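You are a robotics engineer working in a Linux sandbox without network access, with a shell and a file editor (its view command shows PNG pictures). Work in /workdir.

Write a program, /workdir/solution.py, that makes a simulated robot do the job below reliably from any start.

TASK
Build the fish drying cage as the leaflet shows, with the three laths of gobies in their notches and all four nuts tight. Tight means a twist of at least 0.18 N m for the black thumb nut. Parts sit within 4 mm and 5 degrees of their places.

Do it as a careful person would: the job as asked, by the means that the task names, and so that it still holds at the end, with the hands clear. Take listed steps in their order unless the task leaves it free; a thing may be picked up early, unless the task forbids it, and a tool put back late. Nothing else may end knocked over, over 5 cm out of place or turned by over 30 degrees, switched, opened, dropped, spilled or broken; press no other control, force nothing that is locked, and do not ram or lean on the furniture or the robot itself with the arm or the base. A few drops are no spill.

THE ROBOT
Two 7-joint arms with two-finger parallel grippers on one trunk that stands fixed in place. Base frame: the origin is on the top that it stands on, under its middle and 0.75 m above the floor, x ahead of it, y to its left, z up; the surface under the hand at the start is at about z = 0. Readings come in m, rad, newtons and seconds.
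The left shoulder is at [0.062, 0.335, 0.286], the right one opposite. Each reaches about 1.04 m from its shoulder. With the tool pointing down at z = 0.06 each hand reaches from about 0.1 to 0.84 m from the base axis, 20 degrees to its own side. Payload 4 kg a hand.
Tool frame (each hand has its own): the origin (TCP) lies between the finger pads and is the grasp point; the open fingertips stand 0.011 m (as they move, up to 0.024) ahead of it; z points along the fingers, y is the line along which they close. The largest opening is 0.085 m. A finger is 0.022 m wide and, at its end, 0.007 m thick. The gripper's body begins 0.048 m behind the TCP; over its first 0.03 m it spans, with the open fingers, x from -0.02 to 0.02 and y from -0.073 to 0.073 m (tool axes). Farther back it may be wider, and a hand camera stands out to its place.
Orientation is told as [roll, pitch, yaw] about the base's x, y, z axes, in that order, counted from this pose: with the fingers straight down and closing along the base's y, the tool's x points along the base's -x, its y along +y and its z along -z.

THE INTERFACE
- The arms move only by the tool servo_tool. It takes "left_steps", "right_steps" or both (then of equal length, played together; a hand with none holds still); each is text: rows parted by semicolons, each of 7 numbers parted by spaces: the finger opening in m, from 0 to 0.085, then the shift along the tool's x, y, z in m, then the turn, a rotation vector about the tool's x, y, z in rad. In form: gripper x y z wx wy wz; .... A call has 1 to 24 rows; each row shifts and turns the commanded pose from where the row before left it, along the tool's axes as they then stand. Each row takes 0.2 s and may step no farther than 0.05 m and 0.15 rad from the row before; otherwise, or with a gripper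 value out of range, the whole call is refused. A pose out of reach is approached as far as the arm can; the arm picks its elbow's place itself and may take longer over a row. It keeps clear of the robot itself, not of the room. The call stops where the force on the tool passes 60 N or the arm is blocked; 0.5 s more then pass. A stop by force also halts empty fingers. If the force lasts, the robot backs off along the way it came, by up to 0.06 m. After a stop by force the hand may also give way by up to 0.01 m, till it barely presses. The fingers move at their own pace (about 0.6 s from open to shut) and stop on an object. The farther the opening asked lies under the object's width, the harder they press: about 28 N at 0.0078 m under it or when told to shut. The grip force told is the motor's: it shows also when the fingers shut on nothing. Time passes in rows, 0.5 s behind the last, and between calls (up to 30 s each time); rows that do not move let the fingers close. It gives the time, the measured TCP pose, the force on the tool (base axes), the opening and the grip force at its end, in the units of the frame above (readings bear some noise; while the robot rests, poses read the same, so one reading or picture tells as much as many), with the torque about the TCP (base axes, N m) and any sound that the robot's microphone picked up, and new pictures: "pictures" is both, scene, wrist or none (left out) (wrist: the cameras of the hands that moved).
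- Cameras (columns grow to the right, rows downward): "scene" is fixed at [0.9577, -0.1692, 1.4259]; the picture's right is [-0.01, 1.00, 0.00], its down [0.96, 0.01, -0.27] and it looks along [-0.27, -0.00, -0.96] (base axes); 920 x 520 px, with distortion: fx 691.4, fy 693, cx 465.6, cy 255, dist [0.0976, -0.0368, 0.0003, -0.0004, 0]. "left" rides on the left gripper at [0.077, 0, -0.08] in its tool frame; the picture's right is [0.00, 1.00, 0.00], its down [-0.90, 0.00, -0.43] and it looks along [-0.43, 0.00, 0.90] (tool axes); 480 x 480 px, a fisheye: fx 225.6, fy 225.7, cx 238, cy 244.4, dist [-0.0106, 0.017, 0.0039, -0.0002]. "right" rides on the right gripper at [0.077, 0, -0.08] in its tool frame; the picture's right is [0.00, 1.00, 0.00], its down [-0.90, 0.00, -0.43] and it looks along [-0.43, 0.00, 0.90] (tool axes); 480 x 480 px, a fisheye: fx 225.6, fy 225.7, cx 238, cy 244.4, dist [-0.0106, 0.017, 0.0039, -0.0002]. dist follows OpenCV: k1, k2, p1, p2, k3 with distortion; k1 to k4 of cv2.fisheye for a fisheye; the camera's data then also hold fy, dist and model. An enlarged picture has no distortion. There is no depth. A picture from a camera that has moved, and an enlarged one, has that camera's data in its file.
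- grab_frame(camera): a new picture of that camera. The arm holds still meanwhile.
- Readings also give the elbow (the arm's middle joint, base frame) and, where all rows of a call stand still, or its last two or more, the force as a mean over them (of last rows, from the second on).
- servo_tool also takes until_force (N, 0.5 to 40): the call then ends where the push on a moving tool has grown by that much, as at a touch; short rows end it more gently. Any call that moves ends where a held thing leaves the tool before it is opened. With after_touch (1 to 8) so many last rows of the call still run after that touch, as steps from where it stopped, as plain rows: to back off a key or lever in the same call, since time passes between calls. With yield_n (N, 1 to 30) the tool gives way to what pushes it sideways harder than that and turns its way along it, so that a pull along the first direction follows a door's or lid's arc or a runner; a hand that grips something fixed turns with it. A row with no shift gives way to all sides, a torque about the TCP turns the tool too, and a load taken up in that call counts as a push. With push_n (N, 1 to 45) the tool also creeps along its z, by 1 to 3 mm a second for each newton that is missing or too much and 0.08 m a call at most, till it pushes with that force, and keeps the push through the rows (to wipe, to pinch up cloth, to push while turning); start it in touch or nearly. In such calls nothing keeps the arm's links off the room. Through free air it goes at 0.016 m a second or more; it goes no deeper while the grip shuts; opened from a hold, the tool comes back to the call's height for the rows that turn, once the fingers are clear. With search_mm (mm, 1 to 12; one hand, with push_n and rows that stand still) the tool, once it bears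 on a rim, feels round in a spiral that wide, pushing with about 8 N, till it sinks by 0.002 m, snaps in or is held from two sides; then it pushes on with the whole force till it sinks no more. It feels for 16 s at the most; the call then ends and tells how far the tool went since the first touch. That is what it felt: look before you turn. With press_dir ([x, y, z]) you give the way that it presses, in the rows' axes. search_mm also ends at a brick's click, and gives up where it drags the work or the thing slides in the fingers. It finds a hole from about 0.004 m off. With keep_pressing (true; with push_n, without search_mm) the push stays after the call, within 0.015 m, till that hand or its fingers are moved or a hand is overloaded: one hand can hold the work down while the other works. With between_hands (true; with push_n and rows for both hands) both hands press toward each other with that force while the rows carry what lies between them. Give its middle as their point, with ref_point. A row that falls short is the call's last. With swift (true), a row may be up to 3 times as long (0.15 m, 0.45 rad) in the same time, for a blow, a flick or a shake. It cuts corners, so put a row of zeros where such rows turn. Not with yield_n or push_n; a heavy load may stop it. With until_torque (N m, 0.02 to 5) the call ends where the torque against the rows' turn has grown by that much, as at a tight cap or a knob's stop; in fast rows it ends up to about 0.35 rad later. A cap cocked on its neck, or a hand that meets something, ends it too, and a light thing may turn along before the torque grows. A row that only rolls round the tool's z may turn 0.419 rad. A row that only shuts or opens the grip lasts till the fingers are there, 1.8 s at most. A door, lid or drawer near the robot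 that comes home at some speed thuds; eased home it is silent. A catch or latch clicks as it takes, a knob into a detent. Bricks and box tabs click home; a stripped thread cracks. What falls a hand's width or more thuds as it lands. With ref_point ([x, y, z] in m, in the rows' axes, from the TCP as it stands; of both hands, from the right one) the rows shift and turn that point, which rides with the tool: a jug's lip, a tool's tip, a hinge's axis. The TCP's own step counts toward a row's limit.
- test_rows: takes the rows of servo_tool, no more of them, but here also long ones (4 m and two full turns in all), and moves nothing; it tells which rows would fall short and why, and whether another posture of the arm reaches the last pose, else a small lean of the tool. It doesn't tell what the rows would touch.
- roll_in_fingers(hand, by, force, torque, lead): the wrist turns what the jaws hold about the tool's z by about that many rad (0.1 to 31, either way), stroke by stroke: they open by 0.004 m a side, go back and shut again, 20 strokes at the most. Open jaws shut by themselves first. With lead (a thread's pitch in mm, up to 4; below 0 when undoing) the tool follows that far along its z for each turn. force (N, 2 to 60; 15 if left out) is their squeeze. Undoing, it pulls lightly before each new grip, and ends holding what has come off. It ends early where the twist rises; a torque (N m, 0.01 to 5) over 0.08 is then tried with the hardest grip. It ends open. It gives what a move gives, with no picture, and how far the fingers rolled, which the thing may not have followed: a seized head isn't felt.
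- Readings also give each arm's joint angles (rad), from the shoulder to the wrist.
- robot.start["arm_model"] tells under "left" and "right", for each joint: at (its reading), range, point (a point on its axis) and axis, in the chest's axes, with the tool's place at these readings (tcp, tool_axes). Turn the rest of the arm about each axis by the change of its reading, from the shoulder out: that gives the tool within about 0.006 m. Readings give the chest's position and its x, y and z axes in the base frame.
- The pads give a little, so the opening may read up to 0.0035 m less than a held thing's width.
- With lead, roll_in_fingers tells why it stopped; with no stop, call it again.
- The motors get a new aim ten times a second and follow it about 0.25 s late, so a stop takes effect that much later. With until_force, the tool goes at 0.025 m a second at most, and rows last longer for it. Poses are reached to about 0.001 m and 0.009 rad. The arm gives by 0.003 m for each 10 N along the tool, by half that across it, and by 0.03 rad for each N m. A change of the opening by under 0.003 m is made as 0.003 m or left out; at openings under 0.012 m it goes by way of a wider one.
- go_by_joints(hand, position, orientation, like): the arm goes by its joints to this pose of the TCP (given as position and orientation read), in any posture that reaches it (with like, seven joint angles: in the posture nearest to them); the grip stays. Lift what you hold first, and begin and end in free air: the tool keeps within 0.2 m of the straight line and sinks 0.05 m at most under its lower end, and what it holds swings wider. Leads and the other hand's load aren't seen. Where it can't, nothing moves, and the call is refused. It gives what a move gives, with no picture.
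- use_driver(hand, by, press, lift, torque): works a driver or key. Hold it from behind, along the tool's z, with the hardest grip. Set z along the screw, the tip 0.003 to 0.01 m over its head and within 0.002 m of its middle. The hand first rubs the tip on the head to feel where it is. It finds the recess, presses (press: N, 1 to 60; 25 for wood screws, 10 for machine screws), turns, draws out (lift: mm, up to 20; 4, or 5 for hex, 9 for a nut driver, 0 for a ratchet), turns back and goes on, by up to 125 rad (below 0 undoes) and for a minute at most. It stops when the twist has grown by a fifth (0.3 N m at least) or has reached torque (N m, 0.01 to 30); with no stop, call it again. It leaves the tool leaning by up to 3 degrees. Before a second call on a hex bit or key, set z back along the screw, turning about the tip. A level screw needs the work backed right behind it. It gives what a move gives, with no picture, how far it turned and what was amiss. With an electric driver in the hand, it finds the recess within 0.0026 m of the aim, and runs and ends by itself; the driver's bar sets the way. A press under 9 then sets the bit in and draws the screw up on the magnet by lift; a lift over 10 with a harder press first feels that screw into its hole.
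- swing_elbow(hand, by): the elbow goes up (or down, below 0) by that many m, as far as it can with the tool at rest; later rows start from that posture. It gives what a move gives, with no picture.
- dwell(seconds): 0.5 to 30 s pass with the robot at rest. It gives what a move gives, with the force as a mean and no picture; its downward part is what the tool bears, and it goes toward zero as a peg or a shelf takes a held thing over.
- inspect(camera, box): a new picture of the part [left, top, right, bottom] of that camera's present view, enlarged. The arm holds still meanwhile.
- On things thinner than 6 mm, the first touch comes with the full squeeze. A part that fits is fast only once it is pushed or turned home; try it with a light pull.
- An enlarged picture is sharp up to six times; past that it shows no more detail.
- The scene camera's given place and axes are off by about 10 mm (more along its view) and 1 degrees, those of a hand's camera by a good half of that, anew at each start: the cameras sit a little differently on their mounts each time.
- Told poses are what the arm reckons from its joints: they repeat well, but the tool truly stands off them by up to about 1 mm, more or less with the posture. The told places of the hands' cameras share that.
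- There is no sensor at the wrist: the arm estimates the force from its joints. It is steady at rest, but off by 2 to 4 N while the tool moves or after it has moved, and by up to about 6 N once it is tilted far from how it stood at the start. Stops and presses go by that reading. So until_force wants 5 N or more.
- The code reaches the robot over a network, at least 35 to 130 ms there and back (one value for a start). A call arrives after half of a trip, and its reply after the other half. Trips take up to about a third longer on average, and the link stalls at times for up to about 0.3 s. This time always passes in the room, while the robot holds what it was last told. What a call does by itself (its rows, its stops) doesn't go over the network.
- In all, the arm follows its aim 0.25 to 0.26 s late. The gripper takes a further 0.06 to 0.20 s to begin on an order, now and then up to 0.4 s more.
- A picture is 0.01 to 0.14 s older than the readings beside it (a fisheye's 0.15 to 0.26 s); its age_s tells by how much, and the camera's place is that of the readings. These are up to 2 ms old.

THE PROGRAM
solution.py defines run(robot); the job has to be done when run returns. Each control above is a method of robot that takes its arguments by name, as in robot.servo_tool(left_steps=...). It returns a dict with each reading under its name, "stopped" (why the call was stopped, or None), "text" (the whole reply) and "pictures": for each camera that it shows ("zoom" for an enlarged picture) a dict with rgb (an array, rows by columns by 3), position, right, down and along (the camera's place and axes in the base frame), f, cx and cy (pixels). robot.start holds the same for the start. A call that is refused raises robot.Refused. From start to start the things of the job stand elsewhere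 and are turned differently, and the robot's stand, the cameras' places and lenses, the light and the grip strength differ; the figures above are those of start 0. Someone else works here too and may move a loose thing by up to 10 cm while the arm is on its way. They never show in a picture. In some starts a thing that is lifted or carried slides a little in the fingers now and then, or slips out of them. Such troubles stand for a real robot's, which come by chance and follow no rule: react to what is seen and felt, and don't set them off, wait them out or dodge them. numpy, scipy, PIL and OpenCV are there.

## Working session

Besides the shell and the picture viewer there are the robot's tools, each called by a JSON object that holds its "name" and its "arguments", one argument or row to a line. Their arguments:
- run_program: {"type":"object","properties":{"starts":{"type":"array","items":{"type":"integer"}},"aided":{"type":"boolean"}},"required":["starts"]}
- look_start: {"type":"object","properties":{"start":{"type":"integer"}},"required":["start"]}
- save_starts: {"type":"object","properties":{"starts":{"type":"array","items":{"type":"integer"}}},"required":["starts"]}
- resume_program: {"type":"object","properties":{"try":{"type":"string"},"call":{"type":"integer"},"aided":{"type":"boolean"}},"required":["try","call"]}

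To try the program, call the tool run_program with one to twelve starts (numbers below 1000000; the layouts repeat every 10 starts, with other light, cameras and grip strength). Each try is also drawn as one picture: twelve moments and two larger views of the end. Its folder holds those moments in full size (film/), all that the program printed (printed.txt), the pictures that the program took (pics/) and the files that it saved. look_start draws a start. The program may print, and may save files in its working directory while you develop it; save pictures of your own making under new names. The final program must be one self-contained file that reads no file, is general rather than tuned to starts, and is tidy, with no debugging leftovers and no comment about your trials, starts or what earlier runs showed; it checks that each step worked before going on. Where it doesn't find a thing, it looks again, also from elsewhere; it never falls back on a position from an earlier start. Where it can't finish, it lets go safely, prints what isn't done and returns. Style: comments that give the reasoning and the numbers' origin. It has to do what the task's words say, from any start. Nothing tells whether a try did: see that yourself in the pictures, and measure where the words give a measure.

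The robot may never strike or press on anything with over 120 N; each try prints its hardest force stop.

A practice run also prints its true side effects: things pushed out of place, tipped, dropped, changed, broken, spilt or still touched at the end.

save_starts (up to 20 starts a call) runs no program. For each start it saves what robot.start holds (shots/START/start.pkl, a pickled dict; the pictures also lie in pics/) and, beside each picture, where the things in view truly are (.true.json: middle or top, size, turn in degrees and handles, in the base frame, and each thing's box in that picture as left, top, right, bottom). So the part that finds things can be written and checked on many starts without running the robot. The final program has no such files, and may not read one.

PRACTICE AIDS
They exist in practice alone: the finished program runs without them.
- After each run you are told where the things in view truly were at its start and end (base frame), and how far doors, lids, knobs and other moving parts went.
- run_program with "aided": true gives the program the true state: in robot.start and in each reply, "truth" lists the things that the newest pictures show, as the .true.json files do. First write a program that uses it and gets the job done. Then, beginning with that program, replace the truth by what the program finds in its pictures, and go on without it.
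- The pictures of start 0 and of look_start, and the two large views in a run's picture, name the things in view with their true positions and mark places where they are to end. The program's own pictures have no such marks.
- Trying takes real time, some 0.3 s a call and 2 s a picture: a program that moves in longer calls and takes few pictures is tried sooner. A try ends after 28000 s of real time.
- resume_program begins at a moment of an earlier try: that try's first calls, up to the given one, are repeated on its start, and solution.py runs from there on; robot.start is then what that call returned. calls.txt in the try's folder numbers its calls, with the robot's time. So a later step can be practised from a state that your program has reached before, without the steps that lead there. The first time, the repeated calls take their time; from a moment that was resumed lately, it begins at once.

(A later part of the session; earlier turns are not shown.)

```bash
cd /workdir && cat src/45_stray.py src/60_bench.py
```

```text
# ---------------------------------------------------------------- finding a part that lies anyhow

class Chart:
    """The pictures from one place, projected on the table's plane, with the edges that border on one colour."""

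    SIZE = 660  # pixels, one a millimetre

    def __init__(self, views, centre, kind, hands):
        self.eye, self.corner = views[0].eye()[:3, 3].astype(np.float32), (centre[:2] - self.SIZE / 2 * MM).astype(np.float32)
        spots = self.spots(np.stack(np.meshgrid(*[np.arange(self.SIZE)] * 2), -1))
        picture, seen = np.zeros(spots.shape, np.float32), np.zeros(spots.shape[:2], bool)
        for view in sorted(views, key=lambda view: view.focal[0]):
            pixels = view.project(spots.reshape(-1, 3))
            inside = view.inside(pixels).reshape(seen.shape)
            picture[inside] = view.colours(pixels.reshape(*seen.shape, 2))[inside]
            seen |= inside
        coarse = spots[::6, ::6]
        fingers = views[0].hidden(coarse.reshape(-1, 3), hands).reshape(coarse.shape[:2])
        self.seen = cv2.erode(seen * np.kron(~fingers, np.ones((6, 6), np.uint8)), None, iterations=4)
        self.flat = cv2.GaussianBlur(np.log(picture + 20), None, 0.8)
        self.near = cv2.dilate(coloured(kind, cv2.blur(picture, (3, 3))).astype(np.uint8), None, iterations=4) * self.seen
        self.edges = (edge_field(self.flat, 0.04) * self.near).astype(np.complex64)

    def spots(self, pixels):
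        return np.concatenate([self.corner + pixels * MM, 0 * pixels[..., :1]], -1)

    def cells(self, points):
        """The rows and columns at which points appear."""
        ray = points - self.eye
        place = (self.eye[:2] - self.corner - ray[..., :2] * self.eye[2] / np.minimum(ray[..., 2:], -0.02)) / MM
        place = np.clip(place + 0.5, 0, self.SIZE - 1).astype(int)
        return place[..., 1], place[..., 0]

    def support(self, points, tangents):
        """How clearly an edge runs through each point in the given direction, from 0 to 1."""
        ray = points - self.eye
        way = tangents[..., :2] * ray[..., 2:] - ray[..., :2] * tangents[..., 2:]
        x, y, edge = way[..., 0], way[..., 1], self.edges[self.cells(points)]
        return np.maximum((edge.real * (y * y - x * x) - edge.imag * 2 * x * y) / (x * x + y * y + 1e-9), 0)

    def segments(self):
        """The rays to both ends of every straight edge of 20 mm or more, in brightness or in hue."""
        found = []
        for plane in (80 * self.flat.mean(2) - 220, 128 + 120 * (self.flat[..., 0] - self.flat[..., 2])):
            lines = cv2.createLineSegmentDetector().detect(np.clip(plane, 0, 255).astype(np.uint8))[0]
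            found += [] if lines is None else list(lines.reshape(-1, 2, 2))
        ends = self.spots(np.reshape(found, (-1, 2, 2)))
        keep = (np.linalg.norm(ends[:, 1] - ends[:, 0], axis=1) > 0.02) & (self.near[self.cells(ends.mean(1))] > 0)
        return ends[keep] - self.eye


class Scene:
    """Charts of one spot from several places, and the space that the known parts leave free."""

    CELL, CELLS = 2 * MM, np.array([330, 330, 150])

    def __init__(self, views, centre, kind, known):
        hands = [body for body in known if body.kind == "hand"]
        stations = itertools.groupby(views, key=lambda view: view.hands[view.camera.parent])
        self.charts = [Chart(list(group), centre, kind, hands) for _, group in stations]
        self.kind, self.corner = kind, np.r_[self.charts[0].corner, -4 * MM].astype(np.float32)
        self.space = np.pad(np.ones(self.CELLS - 2, bool), 1)
        for body in known:
            for low, high in body.shape.boxes if body not in hands else ():
                grid = np.stack(np.meshgrid(*(np.arange(a - 0.5 * MM, b + 1.2 * MM, 1.2 * MM) for a, b in zip(low, high))), -1)
                self.space[self.cells(apply(body.place(), grid))] = False

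    def cells(self, points):
        return tuple(np.moveaxis(np.clip((points - self.corner) / self.CELL, 0, self.CELLS - 1).astype(int), -1, 0))

    def support(self, points, tangents):
        return sum(chart.support(points, tangents) for chart in self.charts) / len(self.charts) * self.space[self.cells(points)]

    def lines(self, longest, count):
        """The clearest straight edges in space that belong to no known part, as pairs of ends."""
        found, rays = [], [chart.segments() for chart in self.charts]
        for (a, own), (b, other) in itertools.permutations(zip(self.charts, rays), 2):
            # An edge's ends are where its rays meet the plane through its image in another chart.
            normals = np.cross(other[:, 0], other[:, 1])
            depth = (normals @ (b.eye - a.eye))[None, :, None] / (np.einsum("iek,jk->ije", own, normals) + 1e-12)
            i, j = np.nonzero(((depth > 0.25) & (depth < 1.01)).all(2))
            ends = a.eye + depth[i, j, :, None] * own[i]
            between = np.cross(ends.mean(1) - b.eye, other[j].transpose(1, 0, 2))
            found.append(ends[(between[0] * between[1]).sum(1) < 0])
        ends = np.vstack(found).astype(np.float32)
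        way = ends[:, 1:] - ends[:, :1]
        length = np.linalg.norm(way[:, 0], axis=1)
        clear = self.support(ends[:, :1] + np.linspace(0.05, 0.95, 12, dtype=np.float32)[:, None] * way, way).mean(1)
        merit = (clear - 0.25) * np.sqrt(length) * (length > 0.02) * (length < longest + 0.01)
        lines = []
        while len(lines) < count and merit.max(initial=0) > 0:
            start, end = ends[merit.argmax()]
            lines.append((start, end))
            # Copies of it drop out and its neighbours count for less, so that every thing in view gets its turn.
            aside = np.linalg.norm(np.cross(ends - start, unit(end - start)), axis=2).max(1)
            abreast = np.linalg.norm(ends.mean(1) - (start + end) / 2, axis=1) < np.linalg.norm(end - start) / 2
            merit[abreast] *= np.select([aside < 3 * MM, aside < 25 * MM], [0, 0.8], 1)[abreast]
        return lines

    def dark_spots(self, count):
        """The places in space that are darker than their surroundings in most charts, over a nut's breadth."""
        heights, layers = np.arange(0.008, 0.2, 0.005), []
        spots = self.charts[0].spots(np.stack(np.meshgrid(*[np.arange(0, Chart.SIZE, 3)] * 2), -1))
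        shades = [np.where(chart.seen, chart.flat.mean(2), np.median(chart.flat)) for chart in self.charts]
        for height in heights:
            shade = np.median([s[chart.cells(spots + (0, 0, height))] for s, chart in zip(shades, self.charts)], axis=0)
            layers.append(cv2.GaussianBlur(shade, None, 6) - cv2.GaussianBlur(shade, None, 2.5))
        places = spots + heights[:, None, None, None] * (0, 0, 1)
        darkness = np.array(layers) * self.space[self.cells(places)]
        peaks = np.where(darkness == maximum_filter(darkness, (5, 7, 7)), darkness, 0)
        return places.reshape(-1, 3)[np.argsort(-peaks, axis=None)[:count]]

    def rate(self, poses, count):
        """The mean support for so many of a part's edge points, in each of these poses."""
        shape, scores = SHAPES[self.kind], []
        some = np.linspace(0, len(shape.points) - 1, count).astype(int)
        points, tangents, *faces = (v[some].astype(np.float32) for v in (shape.points, shape.tangent, shape.face_a, shape.face_b))
        for T in np.array_split(poses.astype(np.float32), len(poses) * count // 50000 + 1):
            axes, origin = T[:, :3, :3].transpose(0, 2, 1), T[:, None, :3, 3]
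            places, ways = points @ axes + origin, tangents @ axes
            free, total, shown = self.space[self.cells(places)], 0, 0
            for chart in self.charts:
                lens = ((chart.eye - origin) @ T[:, :3, :3])[:, 0]
                facing = np.maximum(*(lens @ face.T - (points * face).sum(1) for face in faces)) > 0
                total, shown = total + (chart.support(places, ways) * facing * free).sum(1), shown + facing.sum(1)
            scores.append(total / shown)
        return np.concatenate(scores)

    def best(self, poses, count, points):
        poses = poses[(poses[:, 2, :3] @ SHAPES[self.kind].corners.T + poses[:, 2, 3:]).min(1) > -0.015]
        return poses[np.argsort(-self.rate(poses, points))[:count]] if len(poses) else poses

    def candidates(self):
        """Likely poses of a part, best first."""
        shape, random = SHAPES[self.kind], np.random.default_rng(0)
        centred = shift(*shape.middle)
        if self.kind == "nut":
            turns = motions(0, Rotation.random(150, 0).as_rotvec()) @ inverse(centred)
            guesses = [shift(*spot) @ turns for spot in self.dark_spots(25)]
        else:
            guesses = [poses_on(shape, *line) for line in self.lines(np.ptp(shape.corners, axis=0).max(), 50)]
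        poses = np.vstack([np.zeros((0, 4, 4))] + [self.best(self.best(group, 200, 24), 4, 96) for group in guesses])
        if not len(poses):
            return poses
        for spread in (4, 3, 2, 2, 1.5, 1, 1, 0.7):  # mm; each pose climbs by trying small changes
            changes = random.normal(size=(2, 50, 3)) * spread * MM * (random.random((2, 50, 3)) < 0.5)
            changes[:, 0] = 0
            tries = poses[:, None] @ (centred @ motions(changes[0], changes[1] / turning_radii(shape)) @ inverse(centred))
            scores = self.rate(tries.reshape(-1, 4, 4), 96).reshape(len(poses), -1)
            keep = np.argsort(-scores.max(1))[:max(24, len(poses) * 2 // 3)]
            poses = tries[keep, scores.argmax(1)[keep]]
        note("   cands", scores.max(1)[keep][:8] * 100)  # DEBUG
        return poses


def turning_radii(shape):
    """How far a shape's edges lie from each of its axes."""
    return np.array([np.linalg.norm(np.cross(shape.points - shape.middle, axis), axis=1).max() for axis in np.eye(3)])


def frame_on(start, end):
    """A frame at one end of a line, with its z toward the other."""
    z = unit(end - start)
    x = unit(np.cross(z, np.eye(3)[np.abs(z).argmin()]))
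    return frame(start, np.c_[x, np.cross(z, x), z])


def poses_on(shape, start, end):
    """All poses that lay a long edge of the shape along a line, flush at one end, rolled in steps of 3 mm."""
    poses = [np.zeros((0, 4, 4))]
    for edge in np.flatnonzero(np.bincount(shape.edge_id) > max(60, np.linalg.norm(end - start) / MM - 12)):
        ends = shape.points[shape.edge_id == edge][[0, -1]]
        radius = np.linalg.norm(np.cross(shape.points - ends[0], unit(ends[1] - ends[0])), axis=1).max()
        rolls = motions(0, np.arange(0, 2 * PI, 3 * MM / radius)[:, None] * (0, 0, 1))
        poses += [frame_on(*line) @ rolls @ inverse(frame_on(*own)) for line in ((start, end), (end, start)) for own in (ends, ends[::-1])]
    return np.vstack(poses)


def look_alikes(kind):
    """The turns after which a part fills nearly the same space."""
    if kind == "post":
        return [about_middle(kind, 0, 0, k * PI / 2) for k in range(4)]
    if kind == "lath":
        return [shift(z=0.5 * MM) @ turn(x=k * PI / 2) @ shift(z=-0.5 * MM) for k in range(4)]
    middle = {"nut": 10.2, "roof": ROOF_THICKNESS / 2}.get(kind, PANEL_HEIGHT / 2) * MM
    return [np.eye(4), shift(z=2 * middle) @ turn(x=PI)][:1 if kind == "short panel" else 2]


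def leanings(part):
    """The poses to which a push may have tipped a panel in its stand."""
    if "panel" not in part.kind:
        return []
    upright = shift(*part.pose[:3, 3]) @ turn(z=heading(part.pose))
    # The slot is 30 mm deep, and the panel tips about its middle.
    return [upright @ shift(z=15 * MM) @ turn(x=lean) @ shift(z=-15 * MM) for lean in np.arange(-0.16, 0.17, 0.04)]


FOUND = 0.72  # seen from all round, a part agrees with 0.75 to 0.95 of its outline, and clutter with under 0.7


def best_fit(views, kind, poses, known):
    """Fits a part from each of these poses; returns the agreement and the pose of the one that explains most edges."""
    results = [(-np.inf, 0.0, None)]
    for pose in poses:
        middle = Body("frame", pose @ shift(*SHAPES[kind].middle))
        body = Body(kind, shift(*-SHAPES[kind].middle), middle)
        fit(views, [body], {middle: np.r_[3, 3, 3, 3 / turning_radii(body.shape)]}, known + [body], (1.5, 1.0, 0.7, 0.5, 0.3))
        if kind == "nut" and abs(middle.pose[2, 2]) > 0.99:  # it is too small to show that it lies flat
            middle.pose = shift(*middle.pose[:3, 3]) @ turn(x=PI * (middle.pose[2, 2] < 0))
        sunk = apply(body.place(), body.shape.points)[:, 2].min() < -4 * MM
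        # The boxes fill the bores, so a part on a rod seems to reach into the base.
        if not sunk and not any(overlap(body, other, -2.5 * MM) for other in known if other.kind not in ("hand", "base")):
            share, count = agreement(views, body, known + [body])
            # By chance alone, a third of the points meet an edge.
            results.append((count * (share - 0.35), share * min(count / 100, 1), body.place()))
    note("   fits", [(round(r[0]), round(r[1] * 100)) for r in results[1:]])  # DEBUG
    return max(results, key=lambda result: result[0])[1:]


def find_stray(views, centre, kind, known, guesses=()):
    """The agreement and pose of the likeliest part of a kind that is not yet known, however it lies."""
    distinct = []
    for pose in [*guesses, *Scene(views, centre, kind, known).candidates()]:
        corners = apply(pose, SHAPES[kind].corners)
        if len(distinct) < 8 and all(np.linalg.norm(corners[:, None] - other, axis=2).min(1).max() > 3 * MM for _, other in distinct):
            distinct.append((pose, corners))
    share, pose = best_fit(views, kind, [pose for pose, _ in distinct], known)
    return best_fit(views, kind, [pose @ T for T in look_alikes(kind)], known) if share else (share, pose)


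# ---------------------------------------------------------------- what stands where

KIT = {"base": 1, "roof": 1, "long panel": 2, "lath": 3, "short panel": 2, "post": 4, "nut": 4}  # largest first
WORK_AREA = ((0.25, -0.72), (0.82, 0.72))  # all that the two hands can reach with the fingers down
MAT = 8 * MM  # the kit's mat above the table; the base's measured height corrects it
# Where a hand looks from (x, y to its own side, quarter turns). Turning the camera between pictures lets
# its tilt on the mount be told from the parts' places. The second round is for what the first one misses.
ROUNDS = (((0.56, 0.46, 0), (0.44, 0.40, 1), (0.47, 0.22, -1), (0.56, 0.13, 0)),
          ((0.62, 0.52, 1), (0.38, 0.55, 0), (0.60, 0.30, -1), (0.42, 0.13, 0)))


class Bench:
    """The kit's parts as they were last seen."""

    def __init__(self, rig):
        self.rig, self.kit, self.holders, self.base, self.mat = rig, [], [], None, MAT

    @property
    def parts(self):
        return [part for part in self.kit if not part.lost]

    def bodies(self):
        return self.rig.hands + self.parts

    def of_kind(self, kind):
        return [part for part in self.parts if part.kind == kind]

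    def resting(self, kind):
        return shift(z=self.mat + {"base": BOARD, "lath": RACK_HEIGHT}.get(kind, 0) * MM)

    def clearance(self, part):
        """The height for an upright part's origin at which it passes over everything, the roof's handle included."""
        return self.base.pose[2, 3] + (ROD_TIP + 25) * MM - part.shape.corners[:, 2].min()

    def obstacles(self, part):
        """What a hand has to keep clear of when it takes a part: the other parts, their holders and the ground."""
        room = Shape()
        lowest = apply(part.place(), part.shape.boxes.reshape(-1, 3))[:, 2].min()
        room.box((-500, -1500, -100), (1500, 1500, np.clip(lowest, self.mat - MAT, self.mat) / MM))
        # The leaflet leans on its easel between the robot and the mat, 260 mm high at the back.
        room.box((-500, -1500, 0), (220, 1500, 280))
        room.box((-500, -1500, 0), (320, 1500, 140))
        return [Body("room", np.eye(4), shape=room.finish())] + [other for other in self.parts + self.holders if other is not part]

    def free_spot(self, hand, part):
        """The tool's pose that stands the part in its hand on the emptiest spot nearby."""
        spots = np.array(list(itertools.product(np.arange(0.42, 0.63, 0.05), hand.side * np.arange(0, 0.51, 0.05))))
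        others = [other for other in self.parts + self.holders if other is not part]
        room = np.min([np.linalg.norm(spots - other.place()[:2, 3], axis=1) - other.shape.reach for other in others], axis=0)
        here = apply(part.place(), part.shape.corners)
        return shift(*spots[room.argmax()] - here[:, :2].mean(0), -here[:, 2].min()) @ hand.pose

    def survey(self):
        """Calibrates the hand cameras and finds the whole kit."""
        rig, views = self.rig, []
        rig.play({hand: hand.poses_along([raised(hand.aim, 0.36 - hand.aim[2, 3])], 0.045) for hand in rig.hands})
        for hand in rig.hands:
            rig.take_posture(hand, looking_down(0.52, hand.side * 0.33, 0.36, PI))
        for stations in ROUNDS:
            for pair in zip(stations, stations[::-1]):  # the hands go the same way, so they stay far apart
                poses = [looking_down(x, hand.side * y, LOOKOUT, PI + hand.side * k * PI / 2) for hand, (x, y, k) in zip(rig.hands, pair)]
                rig.play({hand: hand.poses_along([pose], 0.045) + [pose] * 2 for hand, pose in zip(rig.hands, poses)})
                views += [rig.look(hand) for hand in rig.hands]
            if stations is ROUNDS[0]:
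                views += [view for hand in rig.hands for view in self.see_fingers(hand, views)]
            whole = [view for view in views if view.fisheye is not None]
            for kind, count in KIT.items():
                missing = count - len(self.of_kind(kind))
                if missing:
                    self.kit += find(whole, kind, self.resting(kind), WORK_AREA, missing, self.bodies())
                if kind in ("roof", "nut"):  # after the two boards, and after all parts
                    self.calibrate(views)
            if len(self.kit) == sum(KIT.values()):
                break
        if not self.base:
            raise Trouble("the base is not to be seen")
        self.add_holders()
        for kind, count in KIT.items():
            for _ in range(count - len(self.of_kind(kind))):
                self.kit.append(Part(kind, self.base.pose))
                self.kit[-1].lose()

    def add_holders(self):
        """The pegs, stands and rack are where the parts first stood; the rack is under the middle lath."""
        laths = self.of_kind("lath")
        laths = sorted(laths, key=lambda lath: sum(np.linalg.norm(lath.pose[:3, 3] - other.pose[:3, 3]) for other in laths))
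        for part in laths[:1] + self.of_kind("post") + self.of_kind("short panel") + self.of_kind("long panel"):
            self.holders.append(Body("holder", shift(*part.pose[:3, 3]) @ turn(z=heading(part.pose)), shape=holder_shape(part.kind)))

    def see_fingers(self, hand, views):
        """Finds a camera's place on its hand from the open fingers; the task sheet gives it to about 6 mm."""
        own = [view for view in views if view.camera is hand.camera]
        sweep(own, [hand], hand.camera, (18, 18, 22, 0, 0, 0), [], step=1.3)
        fit(own, [hand], {hand.camera: (6, 6, 6, 12, 12, 12)}, [], (1.5, 1, 0.7, 0.5))
        pads = [[(x, way * (WIDE / 2 + 3 * MM), z) for x in (-0.011, 0.011) for z in (-0.026, 0.011)] for way in (1, -1)]
        close = [self.rig.zoom(hand, apply(hand.pose, pad)) for pad in pads]
        fit(own + close, [hand], {hand.camera: (6, 6, 6, 12, 12, 12)}, [], (0.7, 0.5, 0.3))
        return close

    def calibrate(self, views):
        """Fits the cameras' mounts and all parts together; the arms' own reckoning may be off a little, too."""
        freedom = {part: play_of(part, 3, 30, 3 if part.kind in ("base", "lath") else 1, 2) for part in self.parts}
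        freedom.update({hand.camera: (1, 1, 1, 10, 10, 10) for hand in self.rig.hands})
        freedom.update({view.hands[view.camera.parent]: (0.3, 0.3, 0.3, 1, 1, 1) for view in views})
        fit(views, self.bodies(), freedom, self.bodies(), (1.5, 1, 0.7, 0.5, 0.3))
        for self.base in self.of_kind("base"):
            self.mat = self.base.pose[2, 3] - BOARD * MM

    def look_round(self, centre, margin):
        """Whole and enlarged pictures of a spot from five sides, taken by the nearer hand unless a load is in its view."""
        rig, views = self.rig, []
        hand = min(rig.hands, key=lambda hand: np.linalg.norm(centre[:2] - hand.shoulder[:2]) + 0.3 * bool(hand.load))
        rig.park(rig.other(hand))
        height = LOOKOUT + 0.07 if hand.load else EMPTY_CLEARANCE + 0.02
        hand.grip = hand.grip if hand.load else WIDE
        # The hand circles where the arm is neither folded nor stretched, with the camera on the outside.
        out = centre[:2] - hand.shoulder[:2]
        middle = hand.shoulder[:2] + unit(out) * np.clip(np.linalg.norm(out), 0.42, 0.58)
        # No two sides of a pentagon are parallel, so every line is seen with parallax by some pair.
        for yaw in hand.bearing(shift(*centre)) + PI + 2 * PI * np.arange(-2, 3) / 5:
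            rig.travel(hand, hand.within_reach(looking_down(*middle, height, yaw) @ shift(0.04)), height)
            views += [rig.look(hand), rig.zoom(hand, centre, margin)]
        return self.steadied([view for view in views if view])

    def steadied(self, views):
        """With the wrist wound far, the told pose is off by up to 1 mm and 7 mrad; the known parts correct that."""
        fit(views, self.parts, {view.hands[view.camera.parent]: (1, 1, 1, 4, 4, 4) for view in views}, self.bodies(), (1.5, 1, 0.7, 0.5))
        return views

    def locate_cage(self, views, cage, slide, lift=0.0):
        """Fits the base with all that stands on it, known to within slide (mm); returns how well it then agrees."""
        sweep(views, cage, self.base, (slide, slide, 0, 0, 0, 5 * slide), self.bodies(), step=max(0.7, slide / 6))
        fit(views, cage, {self.base: (1, 1, lift, 0, 0, 3)}, self.bodies(), (0.7, 0.5, 0.3))
        shares, counts = np.array([agreement(views, body, self.bodies()) for body in cage]).T
        note("   base %.2f" % (shares @ counts / max(counts.sum(), 1)), self.base.pose[:3, 3] * 1e3, round(heading(self.base.pose) * 1e3))  # DEBUG
        return shares @ counts / max(counts.sum(), 1)

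    def find_cage(self, cage):
        """Looks round the cage, which may have been bumped or moved, and returns the pictures."""
        before = self.base.pose
        views = self.look_round(before[:3, 3], 0.16)
        if self.locate_cage(views, cage, 8) > 0.55:
            return views
        whole, area = [view for view in views if view.fisheye is not None], (before[:2, 3] - 0.15, before[:2, 3] + 0.15)
        for kind, height in (("base", 0), ("roof", POST_HEIGHT * MM)):
            for pose in proposals(whole, kind, shift(z=before[2, 3] + height), area, 3, self.rig.hands):
                # The board looks the same after half a turn; it will have been turned by less.
                spin = wrap(2 * (heading(pose) - heading(before))) / 2
                self.base.pose = shift(*pose[:2, 3], before[2, 3]) @ turn(z=heading(before) + spin)
                if self.locate_cage(views, cage, 8) > 0.55:
                    return views
        self.base.pose = before
        raise Trouble("the base is not to be seen")

    def review(self, views, centre):
        """What falls may push other loose parts aside or knock them over."""
        for part in self.parts:
            if part.parent is None and part is not self.base and np.linalg.norm(apply(part.pose, part.shape.middle) - centre) < 0.25:
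                share, count = agreement(views, part, self.bodies())
                if count > 60 and share < FOUND:
                    _, pose = best_fit(views, part.kind, [part.pose] + leanings(part), [body for body in self.bodies() if body is not part])
                    part.pose = part.pose if pose is None else pose
                    note("   review", part.kind, "%.2f -> %.2f" % (share, agreement(views, part, self.bodies())[0]))  # DEBUG
                    if agreement(views, part, self.bodies())[0] < 0.5:
                        part.lose()

    def identify(self, views, centre):
        """Takes a close look at what these pictures show of the lost parts; returns whether that found one."""
        lost = {part.kind: part for part in self.kit if part.lost}
        guesses = [(*find_stray(views, centre, kind, self.bodies(), [part.pose]), part) for kind, part in lost.items()]
        for share, pose, part in sorted(guesses, key=lambda guess: -guess[0]):
            note(self.rig.count(), "guess", part.kind, "%.2f" % share, pose is not None and pose[:3, 3] * 1e3)  # DEBUG
            if share > SURE:
                middle = apply(pose, part.shape.middle)
                close = self.look_round(middle, part.shape.reach + 0.01)
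                share, pose = find_stray(close, middle, part.kind, self.bodies(), [pose])
                note(self.rig.count(), "close", part.kind, "%.2f" % share, pose is not None and (apply(pose, part.shape.middle) * 1e3, round(np.degrees(np.arccos(np.clip(pose[2, 2], -1, 1))))))  # DEBUG
                if share > FOUND:
                    part.pose, part.lost = pose @ FLIPS[part.kind] if part.kind in FLIPS and pose[2, 2] < 0 else pose, False
                    SHOW(self, close[1::2], [part], "found")  # DEBUG
                    return True
        return False

    def search(self, everywhere):
        """Looks for the lost parts round the places where they were last, and then, if asked, all over the table."""
        places = [apply(part.pose, part.shape.middle)[:2] for part in self.kit if part.lost]
        if places and everywhere:
            grid = np.array(list(itertools.product((0.42, 0.62), np.arange(-0.6, 0.61, 0.24))))
            places += list(grid[np.argsort(np.linalg.norm(grid - places[0], axis=1))])
        for place in places:
            if any(part.lost for part in self.kit):
                centre = np.r_[place, 0.04]
                views = self.look_round(centre, 0.18)
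                self.review(views, centre)
                while self.identify(views, centre):
                    pass
```

```bash
cd /workdir && cat src/70_plan.py src/75_hands.py
```

```text
# ---------------------------------------------------------------- where parts go, and how they are held

class Seat:
    """A part's place in the cage, in the base's frame. entry is how far above it the fit begins (m)."""

    def __init__(self, kind, x, y, z, yaw, entry):
        self.kind, self.entry = kind, entry * MM
        self.nominal = shift(x * MM, y * MM, z * MM) @ turn(z=yaw)
        self.plan = None  # how it was filled

    def variants(self):
        """The turns that look the same once the part is in."""
        count = {"post": 1, "nut": 8}.get(self.kind, 2)
        return [turn(z=2 * PI * k / count) for k in range(count)]


def leaflet():
    """The leaflet's steps 2 to 7 (step 1 is the base itself), each with its seats."""
    (a, b), top = CORNERS[0], POST_HEIGHT + ROOF_THICKNESS
    # A post's grooves face its two neighbours; a lath's lower bar meets the panels first.
    return [[Seat("post", x, y, 0, PI + k * PI / 2, ROD_TIP) for k, (x, y) in enumerate(CORNERS)],
            [Seat("short panel", x, 0, 0, PI / 2, POST_HEIGHT) for x in (a, -a)],
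            [Seat("long panel", 0, y, 0, 0, POST_HEIGHT) for y in (b, -b)],
            [Seat("lath", x, 0, PANEL_HEIGHT - NOTCH_DEPTH, PI / 2, NOTCH_DEPTH + 7) for x in NOTCHES],
            [Seat("roof", 0, 0, POST_HEIGHT, 0, ROD_TIP - POST_HEIGHT)],
            [Seat("nut", x, y, top, 0, ROD_TIP - top) for x, y in CORNERS]]


class Grasp:
    """A tool pose in a part's frame, from the fingertips' pose and the width between them (mm)."""

    def __init__(self, tips, width, cost=0.0, slack=18):
        self.pose, self.cost = tips @ shift(z=-fingertip(width * MM)), cost
        self.width, self.opening = width * MM, (width + slack) * MM

    def fits(self, opening):
        """The pads give by up to 3.5 mm (task sheet)."""
        return self.width - 4 * MM < opening < self.width + 1.5 * MM


# How wide each part is in the fingers and at what height of it the fingertips end (mm): over the whole top
# bar of a panel, short of a lath's fish, clear of the roof's board, over the whole head of a nut.
TOP_HOLDS = {"post": (24, POST_HEIGHT - 32), "short panel": (6, PANEL_HEIGHT - 21), "long panel": (6, PANEL_HEIGHT - 27),
             "lath": (8, -5), "roof": (15.6, ROOF_THICKNESS + 3), "nut": (28, 3.5)}


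@functools.cache
def top_grasps(kind):
    """The grasps from above with which a part can be put in. Leaning about the closing axis adds reach."""
    width, height = TOP_HOLDS[kind]
    count = {"post": 4, "nut": 8}.get(kind, 2)
    # A leaning pad's lower corner dips by about 7 mm times the lean.
    return [Grasp(shift(z=(height + 7 * abs(lean)) * MM) @ turn(z=2 * PI * k / count) @ DOWN @ turn(y=lean), width, 10 * abs(lean))
            for lean in ((0,) if kind in ("nut", "post") else (0, 0.2, -0.2, 0.35, -0.35)) for k in range(count)]


def pinches(kind):
    """Where else a part can be held: a spot, the way the fingers close, its width, and how far the tips pass it (mm)."""
    x, y, z = np.eye(3)
    if kind == "post":
        return [((0, 0, h), axis, 24, past) for h in (20, 45, 67, 90, 115) for axis in (x, y) for past in (9, 3)]
    if kind == "nut":
        return [((0, 0, 10), (np.cos(a), np.sin(a), 0), 28, past) for a in PI * np.arange(4) / 4 for past in (5, 2)] + [((0, 0, 8), z, 16, 7)]
    if kind == "roof":
        return [((0, 0, 21), y, 15.6, 9)] + [((a, b, 4), z, 8, 14) for a, b in ((108, 0), (-108, 0), (0, 73), (0, -73))]
    if kind == "lath":
        return [((a, 0, 1), y, 8, 6) for a in (-55, -28, 0, 28, 55)] + [((a, 0, 0.5), z, 15, 3) for a in (-61, 61)]
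    a, top = SHAPES[kind].corners[:, 0].max() / MM - 8, PANEL_HEIGHT - 8 - NOTCH_DEPTH * (kind == "long panel")
    bars = [((way * a, 0, h), x) for way in (1, -1) for h in (40, 66, 93)] + [((b, 0, 8), z) for b in (-28, 0, 28)]
    bars += [((b, 0, top), z) for b in (-28, 0, 28) if kind == "short panel"]
    # A panel that lies flat can only be taken across a bar, with one fingertip just over the gauze.
    return [(spot, y, 6, 11) for spot, _ in bars] + [(spot, across, 16, -0.7) for spot, across in bars]


@functools.cache
def all_grasps(kind):
    """The grasps from above, and those from all sides in which the gripper's body stays clear of the part."""
    part, grasps = Body(kind, np.eye(4)), list(top_grasps(kind))
    for spot, closing, width, past in pinches(kind):
        hand = gripper_shape((width + 1) * MM, with_camera=True)
        lever = np.linalg.norm(np.array(spot) * MM - part.shape.middle)
        for y in (np.array(closing, float), -np.array(closing, float)):
            first = np.array([0, 0, 1.0]) if abs(y[2]) < 0.5 else np.array([1.0, 0, 0])
            for angle in PI * np.arange(16) / 8:
                z = turn(*(angle * y))[:3, :3] @ first
                # A long lever, a shallow bite and a pad that stands on its corner all make for a weaker hold.
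                cost = 0.3 + 8 * lever + 0.5 * (past < 5) + 0.3 * abs(np.sin(2 * angle))
                grasp = Grasp(frame((spot + past * z) * MM, np.c_[np.cross(y, z), y, z]), width, cost)
                if not overlap(Body("hand", grasp.pose, shape=hand), part, -0.4 * MM):
                    grasps.append(grasp)
    return grasps


class Plan:
    """Which hand puts which part into which seat, and how."""

    def __init__(self, hand, part, grasp, seat, variant):
        self.hand, self.part, self.grasp, self.seat, self.variant = hand, part, grasp, seat, variant
        # Once it is in: whether it was seen to sit, is tight (a nut), and has passed its last check, after how many tries.
        self.seen, self.tight, self.final, self.tries = False, False, False, 0


class Hold(Body):
    """A part in a hand. Its own pose is how far the part lies off the grasp that was meant."""

    def __init__(self, hand, part, grasp):
        # The pads centre and square the part; along them it stays as it stood.
        x, _, z, _, pivot, _ = untwist(inverse(hand.pose) @ part.place() @ grasp.pose)
        super().__init__("hold", shift(x, 0, z) @ turn(y=pivot), hand)
        self.part, self.grasp, self.home = part, grasp, None  # home: the tool's pose when it was picked up
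        part.parent, part.pose = self, inverse(grasp.pose)

    def tool_for(self, pose):
        """The tool's pose that puts the part at a pose."""
        return pose @ inverse(self.pose @ self.part.pose)


def strain(hand, tool):
    """A cost for long reach, for a wound-up wrist and for leaning far."""
    reach = np.linalg.norm(tool[:2, 3] - hand.shoulder[:2])
    return 20 * max(reach - 0.55, 0) + 0.2 * wrap(heading(tool) - hand.bearing(tool)) ** 2 + 4 * max(0.9 + tool[2, 2], 0)


def clear(grasp, tools, obstacles):
    """Whether the open gripper keeps 1 mm from the obstacles in all of these poses."""
    bulk = gripper_shape(grasp.opening, with_camera=True)
    return not any(overlap(Body("hand", tool, shape=bulk), other, 1 * MM) for tool in tools for other in obstacles)


MEETING = np.array([0.5, 0, 0.45])  # where the hands pass a part on: midway between them, over all else
APART = 0.14  # how far to its own side each hand waits before and after
HAND_OVER = 3  # its cost: it is a risk of its own, as large as that of a very long reach


def meeting(giver, held, taker, wanted):
    """A pose of the part in mid-air at which two hands can hold it with these grasps, or None."""
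    left, right = (held.pose, wanted.pose)[::giver.side]
    if left[:3, 2] @ right[:3, 2] > 0.4:  # the forearms have to lie well apart
        return None
    for first, second in ((held, wanted), (wanted, held)):
        closed = Body("hand", second.pose, shape=gripper_shape(second.width, with_camera=True))
        if not clear(first, [first.pose, first.pose @ shift(z=-0.03)], [closed]):
            return None
    # The hands mirror each other, pointing as far down as their grasps allow, or else more forward.
    across, together = unit(right[:3, 2] - left[:3, 2]), left[:3, 2] + right[:3, 2]
    opposed = np.linalg.norm(together) < 0.1
    up = -unit(np.cross(across, np.cross(left[:3, 0] if opposed else together, across)))
    for pitch in PI * np.arange(8) / 4 if opposed else (0, 0.5, 1.0):
        axes = turn(y=-pitch)[:3, :3] @ np.array([np.cross(across, up), across, up])
        pose = frame(MEETING - axes @ (left[:3, 3] + right[:3, 3]) / 2, axes)
        if all(hand.posture_for(shift(y=hand.side * aside) @ pose @ grasp.pose) is not None
               for aside in (0, APART) for hand, grasp in ((giver, held), (taker, wanted))):
            return pose
    return None


class Planner:
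    """Chooses hands and grasps. A leg is a hand with its grasp; a part may need several legs to its seat."""

    def __init__(self, bench):
        self.bench, self.hands = bench, bench.rig.hands
        self.failed = []  # tool poses at which taking a part went wrong

    def pick_cost(self, hand, part, grasp):
        tool = part.place() @ grasp.pose
        again = sum(np.abs(tool - other).max() < 0.1 and np.linalg.norm((tool - other)[:3, 3]) < 0.01 for other in self.failed)
        return grasp.cost + strain(hand, tool) + 0.2 * np.linalg.norm(hand.aim[:2, 3] - tool[:2, 3]) + 2 * again

    def can_pick(self, hand, part, grasp):
        tool = part.place() @ grasp.pose
        over = tool @ shift(z=-0.05)
        way = [tool, tool @ shift(z=-0.025), over] + [raised(over, h) for h in (0.04, 0.08, 0.12)]
        return (tool[2, 2] < -0.45 and clear(grasp, way, self.bench.obstacles(part))
                and all(hand.posture_for(T) is not None for T in (tool, raised(tool, 0.04))))

    def seated(self, plan):
        return self.bench.base.pose @ plan.seat.nominal @ plan.variant

    def put_cost(self, plan):
        return strain(plan.hand, self.seated(plan) @ plan.grasp.pose)

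    def can_put(self, plan):
        tool = self.seated(plan) @ plan.grasp.pose
        high = raised(tool, self.bench.clearance(plan.part) - self.seated(plan)[2, 3])
        others = [other for other in self.bench.parts if other is not plan.part]
        return clear(plan.grasp, [tool], others) and all(plan.hand.posture_for(T) is not None for T in (high, tool))

    def endings(self, part, seats):
        return [Plan(hand, part, grasp, seat, variant) for hand in self.hands for grasp in top_grasps(part.kind)
                for seat in seats for variant in seat.variants()]

    def direct(self, parts, seats):
        """The most comfortable way to bring one of the parts straight to one of the seats, or None."""
        options, least = [], np.full((len(parts), len(seats)), np.inf)
        for i, part in enumerate(parts):
            for plan in self.endings(part, seats):
                pair, cost = (i, seats.index(plan.seat)), self.pick_cost(plan.hand, part, plan.grasp) + self.put_cost(plan)
                options.append((pair, cost, plan))
                least[pair] = min(least[pair], cost)
        # Parts and seats are paired as a whole, lest the last part be left with a seat that no hand can bring it to.
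        pairs = set(zip(*linear_sum_assignment(least)))
        can_pick = functools.cache(self.can_pick)
        for _, _, plan in sorted(options, key=lambda option: (option[0] not in pairs, option[1])):
            if can_pick(plan.hand, plan.part, plan.grasp) and self.can_put(plan):
                return plan
        return None

    def route(self, part, seats, first_legs):
        """The cheapest chain of hand-overs from one of the first legs (cost, hand, grasp): its cost, legs and plan."""
        tops, endings, queue, done, order = top_grasps(part.kind), {}, [], set(), itertools.count()
        for plan in sorted(self.endings(part, seats), key=self.put_cost):
            endings.setdefault((plan.hand, plan.grasp), []).append(plan)

        def offer(cost, legs, plan=None):
            """A leg without a grasp from above needs at least one more hand-over."""
            heapq.heappush(queue, (cost + HAND_OVER * (legs[-1][1] not in tops), next(order), cost, legs, plan))

        for cost, hand, grasp in first_legs:
            offer(cost, [(hand, grasp)])
        # A best-first search; reach and clearance take time, so they are tested only when a leg's turn comes.
        while queue:
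            _, _, cost, legs, plan = heapq.heappop(queue)
            if plan:
                return cost, legs, plan
            leg = hand, grasp = legs[-1]
            if leg in done or not (meeting(*legs[-2], *leg) is not None if legs[1:] else hand.load or self.can_pick(hand, part, grasp)):
                continue
            done.add(leg)
            for plan in itertools.islice(filter(self.can_put, endings.get(leg, [])[:8]), 1):
                offer(cost + self.put_cost(plan), legs, plan)
            if len(legs) < 4:
                for wanted in all_grasps(part.kind) if len(done) < 100 else tops:
                    offer(cost + HAND_OVER + wanted.cost, legs + [(self.bench.rig.other(hand), wanted)])
        return np.inf, [], None

    def route_from_rest(self, part, seats):
        """The best legs and plan for a part that lies anyhow. One whose two ends are alike may go in either way up."""
        routes = []
        for pose in [part.pose] + ([part.pose @ FLIPS[part.kind]] if part.kind in FLIPS and not standing(part) else []):
            part.pose = pose
            first_legs = [(self.pick_cost(hand, part, grasp), hand, grasp) for hand in self.hands for grasp in all_grasps(part.kind)]
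            routes.append((*self.route(part, seats, first_legs), pose))
        _, legs, plan, part.pose = min(routes, key=lambda route: route[0])
        return legs, plan

    def choose(self, parts, seats):
        """The legs and the plan for the next part: one in a hand first, then a stray one, which may lie in the way."""
        for hand in self.hands:
            if hand.load:
                return self.route(hand.load.part, seats, [(0, hand, hand.load.grasp)])[1:]
        for part in sorted(parts, key=lambda part: not part.strayed):
            plan = None if part.strayed else self.direct(parts, seats)
            legs, plan = ([(plan.hand, plan.grasp)], plan) if plan else self.route_from_rest(part, seats)
            if plan:
                return legs, plan
        return [], None


# ---------------------------------------------------------------- taking parts, passing them on, letting go

# The spots of a part that are worth an enlarged picture (mm, in its own frame).
MARKS = {"post": [(0, 0, 0), (0, 0, POST_HEIGHT)], "nut": [(0, 0, NUT_HEIGHT)], "lath": [(64, 0, 8), (-64, 0, 8)],
         "short panel": [(x, 0, z) for x in (50, -50) for z in (0, PANEL_HEIGHT)],
         "long panel": [(x, 0, PANEL_HEIGHT) for x in (80, -80)], "roof": [(x, y, ROOF_THICKNESS) for x, y in CORNERS]}
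TURN_STEP = np.radians(0.5)


class Handling:
    def __init__(self, robot):
        self.rig = Rig(robot)
        self.bench = Bench(self.rig)
        self.planner = Planner(self.bench)

    def observe(self, hand, part):
        """The hand camera's picture, and enlargements of the part's marks on the camera's side."""
        views = [self.rig.look(hand)]
        for mark in apply(part.place(), np.array(MARKS[part.kind]) * MM):
            if apply(inverse(hand.pose), mark)[0] > -0.03:
                views.append(self.rig.zoom(hand, mark, 24 * MM))
        return [view for view in views if view]

    def observe_twice(self, hand, part, station, height=EMPTY_CLEARANCE):
        """A thin part shows little from straight above; so the camera first looks past one of its faces."""
        aside = min((shift(*station[:2, :2] @ (-0.08, y), max(height - station[2, 3], 0)) @ station for y in (0.06, -0.06)),
                    key=lambda pose: np.linalg.norm(pose[:2, 3] - hand.shoulder[:2]))
        views = []
        for pose in (hand.within_reach(aside), station):
            self.rig.travel(hand, pose, height)
            views += self.observe(hand, part)
        return views

    def measure_hold(self, hand, views):
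        """A part can slide along the pads, and pivot between them; seen from its edge, a thin one shows only its depth."""
        hold = hand.load
        spans = (0, 0, 10, 0, 0, 0) if hold.grasp.width < 10 * MM else (2, 0, 10, 0, 80, 0)
        for _ in range(2):  # a slide may be longer than one sweep reaches
            share = refit(views, hold.part, hold, spans, (0.3, 0.2, 1, 3, 2, 2), self.bench.bodies(), 0.02)
        return share

    def align(self, hand, body, goal, within=0.58):
        """Nudges the hand till a body that rides on it is at the goal, to within so many of the arm's steps."""
        for nudge in range(4):
            view = self.rig.look(hand)
            T = body.place()
            # The arm takes up poses in steps of 1 mm and half a degree, so only whole steps are asked for.
            spin = untwist(goal @ inverse(T))[3:] / TURN_STEP
            spin = TURN_STEP * np.round(spin) * (np.abs(spin) > within)
            way = (goal[:3, 3] - T[:3, 3] - np.cross(spin, T[:3, 3] - hand.pose[:3, 3])) / MM
            way = MM * np.round(way) * (np.abs(way) > (within, within, 1.2))
            note("   miss", untwist(inverse(goal) @ T) * 1e3)  # DEBUG
            if np.linalg.norm(way) > 0.02:
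                raise Trouble(f"the {hand.name} hand does not get where it is sent")
            if nudge == 3 or not (spin.any() or way.any()):
                return view
            self.rig.move(hand, frame(hand.aim[:3, 3] + way, turn(*spin)[:3, :3] @ hand.aim[:3, :3]), rest=2)

    def close_on(self, hand, part, grasp, goal):
        """Brings the open fingers round a part, along their own length, and shuts them. Returns what went wrong."""
        rig, opening, before = self.rig, hand.grip, goal @ shift(z=-0.035)
        rig.move(hand, before)
        if rig.move(hand, goal, stride=0.006, rest=2, until_force=10):
            problem = f"the fingers met something on the way to the {part.kind}"
        elif not still_there([self.align(hand, hand, goal, within=1.3)], part, self.bench.bodies()):
            problem = f"the {part.kind} has been moved"
        else:
            rig.set_grip(hand, 0)
            note("   opening", round(hand.opening * 1e3, 1), hand.squeeze, hand.force)  # DEBUG
            if grasp.fits(hand.opening):
                return None
            problem = f"the fingers did not close on the {part.kind}"
            rig.set_grip(hand, opening)
        rig.move(hand, before, stride=0.02)
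        return problem

    def take(self, hand, part, grasp):
        """Books a part to the hand that has closed on it, and measures how it lies there."""
        hand.load = Hold(hand, part, grasp)
        views = self.observe(hand, part)
        before = hand.load.pose  # DEBUG
        refit(views, part, hand.load, (4, 0, 0, 0, 0, 0), (1, 0.4, 0.1, 3, 1, 4), self.bench.bodies(), 0.03)
        note(self.rig.count(), "   held share %.2f" % agreement(views, part, self.bench.bodies())[0], untwist(before) * 1e3, "->", untwist(hand.load.pose) * 1e3)  # DEBUG
        SHOW(self, views, [part], "held")  # DEBUG

    def pick(self, hand, part, grasp):
        rig, bench = self.rig, self.bench
        rig.park(rig.other(hand))
        hand.grip = grasp.opening
        # With the fingers leaning far, the camera hangs lower than they do.
        goal = part.pose @ grasp.pose
        views = self.observe_twice(hand, part, goal @ shift(z=-0.05), EMPTY_CLEARANCE + 0.1 * (1 + goal[2, 2]))
        before = part.pose  # DEBUG
        seen = any(lay_on(views, part, bench.bodies(), slide) > SURE - 0.1 * part.strayed for slide in (2.5, 5))
        note(rig.count(), "pick", part.kind, hand.name, "share %.2f" % agreement(views, part, bench.bodies())[0], "moved", untwist(inverse(before) @ part.pose) * 1e3, part.pose[:3, 3] * 1e3)  # DEBUG
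        SHOW(self, views, [part], "pick")  # DEBUG
        # A leaning panel is taken half upright, which leaves it free on both sides in its stand.
        tilt = untwist(turn(z=-heading(part.pose)) @ part.pose)[3] if "panel" in part.kind and standing(part) else 0
        goal = part.pose @ turn(x=-tilt / 2) @ grasp.pose
        hand.grip = min(WIDE, hand.grip + 2 * abs(apply(inverse(goal), (part.pose @ grasp.pose)[:3, 3])[1]))
        problem = self.close_on(hand, part, grasp, goal) if seen else f"the {part.kind} is not where it was"
        if problem:
            self.planner.failed.append(goal)
            part.lose()
            raise Trouble(problem)
        self.take(hand, part, grasp)
        hand.load.home = hand.aim
        # No part weighs over 4 N; a harder pull means that it is caught on something.
        up = part.place()[:3, 2] if standing(part) else np.array([0, 0, 1])
        if rig.move(hand, shift(*0.035 * up) @ hand.aim, stride=0.005, until_force=15):
            self.planner.failed.append(goal)
            self.set_down(hand)
            raise Trouble(f"the {part.kind} is caught on something")

    def let_go(self, hand):
        hold, hand.load = hand.load, None
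        hold.part.attach(None)
        self.rig.set_grip(hand, hold.grasp.opening)

    def set_down(self, hand):
        """Puts a part back where the hand took it, or else on a free spot; a post is unlikely to meet its peg again."""
        rig, part, target = self.rig, hand.load.part, hand.load.home
        if target is None or np.linalg.norm(hand.aim[:3, 3] - target[:3, 3]) > 0.04:
            target = self.bench.free_spot(hand, part) if target is None or part.kind == "post" else target
            rig.travel(hand, hand.within_reach(raised(target, LOOKOUT + 0.03 - target[2, 3])), LOOKOUT + 0.03)
        rig.move(hand, raised(target, -3 * MM), stride=0.005, until_force=8)
        self.let_go(hand)
        part.lose()
        rig.move(hand, hand.aim @ shift(z=-0.04), stride=0.02)

    def hand_over(self, giver, taker, grasp):
        """Passes a part to the other hand in mid-air, which is how a fallen part is turned upright."""
        rig, hold, part = self.rig, giver.load, giver.load.part
        pose = meeting(giver, hold.grasp, taker, grasp)
        goal, taker.grip = pose @ grasp.pose, grasp.opening
        rig.park(taker)
        rig.travel(giver, self.waiting(giver, giver.aim), MEETING[2] - 0.05, rest=0)
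        try:
            rig.take_posture(giver, shift(y=giver.side * APART) @ pose @ hold.grasp.pose)
            rig.take_posture(taker, shift(y=taker.side * APART) @ goal)
            rig.move(taker, goal @ shift(z=-0.1), rest=2)
            rig.move(giver, pose @ hold.grasp.pose, stride=0.03, rest=2)
            views = self.observe(taker, part)
            share = refit(views + self.observe(giver, part), part, hold, (6, 0, 10, 0, 200, 0), (1, 0.5, 1, 10, 20, 10), self.bench.bodies(), 0.03)
            note(rig.count(), "meeting share %.2f" % share, untwist(hold.pose) * 1e3)  # DEBUG
            SHOW(self, views, [part], "meet")  # DEBUG
            # The two arms reckon a little differently, so the last word is the taker's.
            rig.move(taker, part.place() @ grasp.pose @ shift(z=-0.045), rest=2)
            views += self.observe(taker, part)
            share = refit(views, part, hold, (3, 3, 3, 0, 0, 0), (2, 2, 2, 15, 15, 15), self.bench.bodies(), 0.03)
            note(rig.count(), "   taker share %.2f" % share, untwist(hold.pose) * 1e3)  # DEBUG
            SHOW(self, views[::-1], [part], "take")  # DEBUG
            problem = self.close_on(taker, part, grasp, part.place() @ grasp.pose) if share > 0.45 else f"the {part.kind} has turned in the fingers"
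            if problem:
                raise Trouble(problem)
            giver.load = None
            self.take(taker, part, grasp)
            rig.set_grip(giver, hold.grasp.opening)
        finally:
            self.separate()

    def waiting(self, hand, tool):
        """A pose high up on the hand's own side, with the tool turned as given; a part needs room to swing."""
        return hand.within_reach(frame(MEETING + (0, hand.side * (0.28 if hand.load else 0.5), 0), tool[:3, :3]))

    def separate(self):
        """The empty hand draws back first; then both go to their own sides and turn their fingers down."""
        hands = sorted(self.rig.hands, key=lambda hand: bool(hand.load))
        for hand in hands:
            back = hand.aim @ shift(z=0 if hand.load else -0.06)
            self.rig.move(hand, back, frame((back[0, 3], hand.side * max(hand.side * back[1, 3], APART), back[2, 3]), back[:3, :3]), stride=0.03)
        for hand in hands:
            self.rig.take_posture(hand, self.waiting(hand, looking_down(0, 0, 0, PI)))
```

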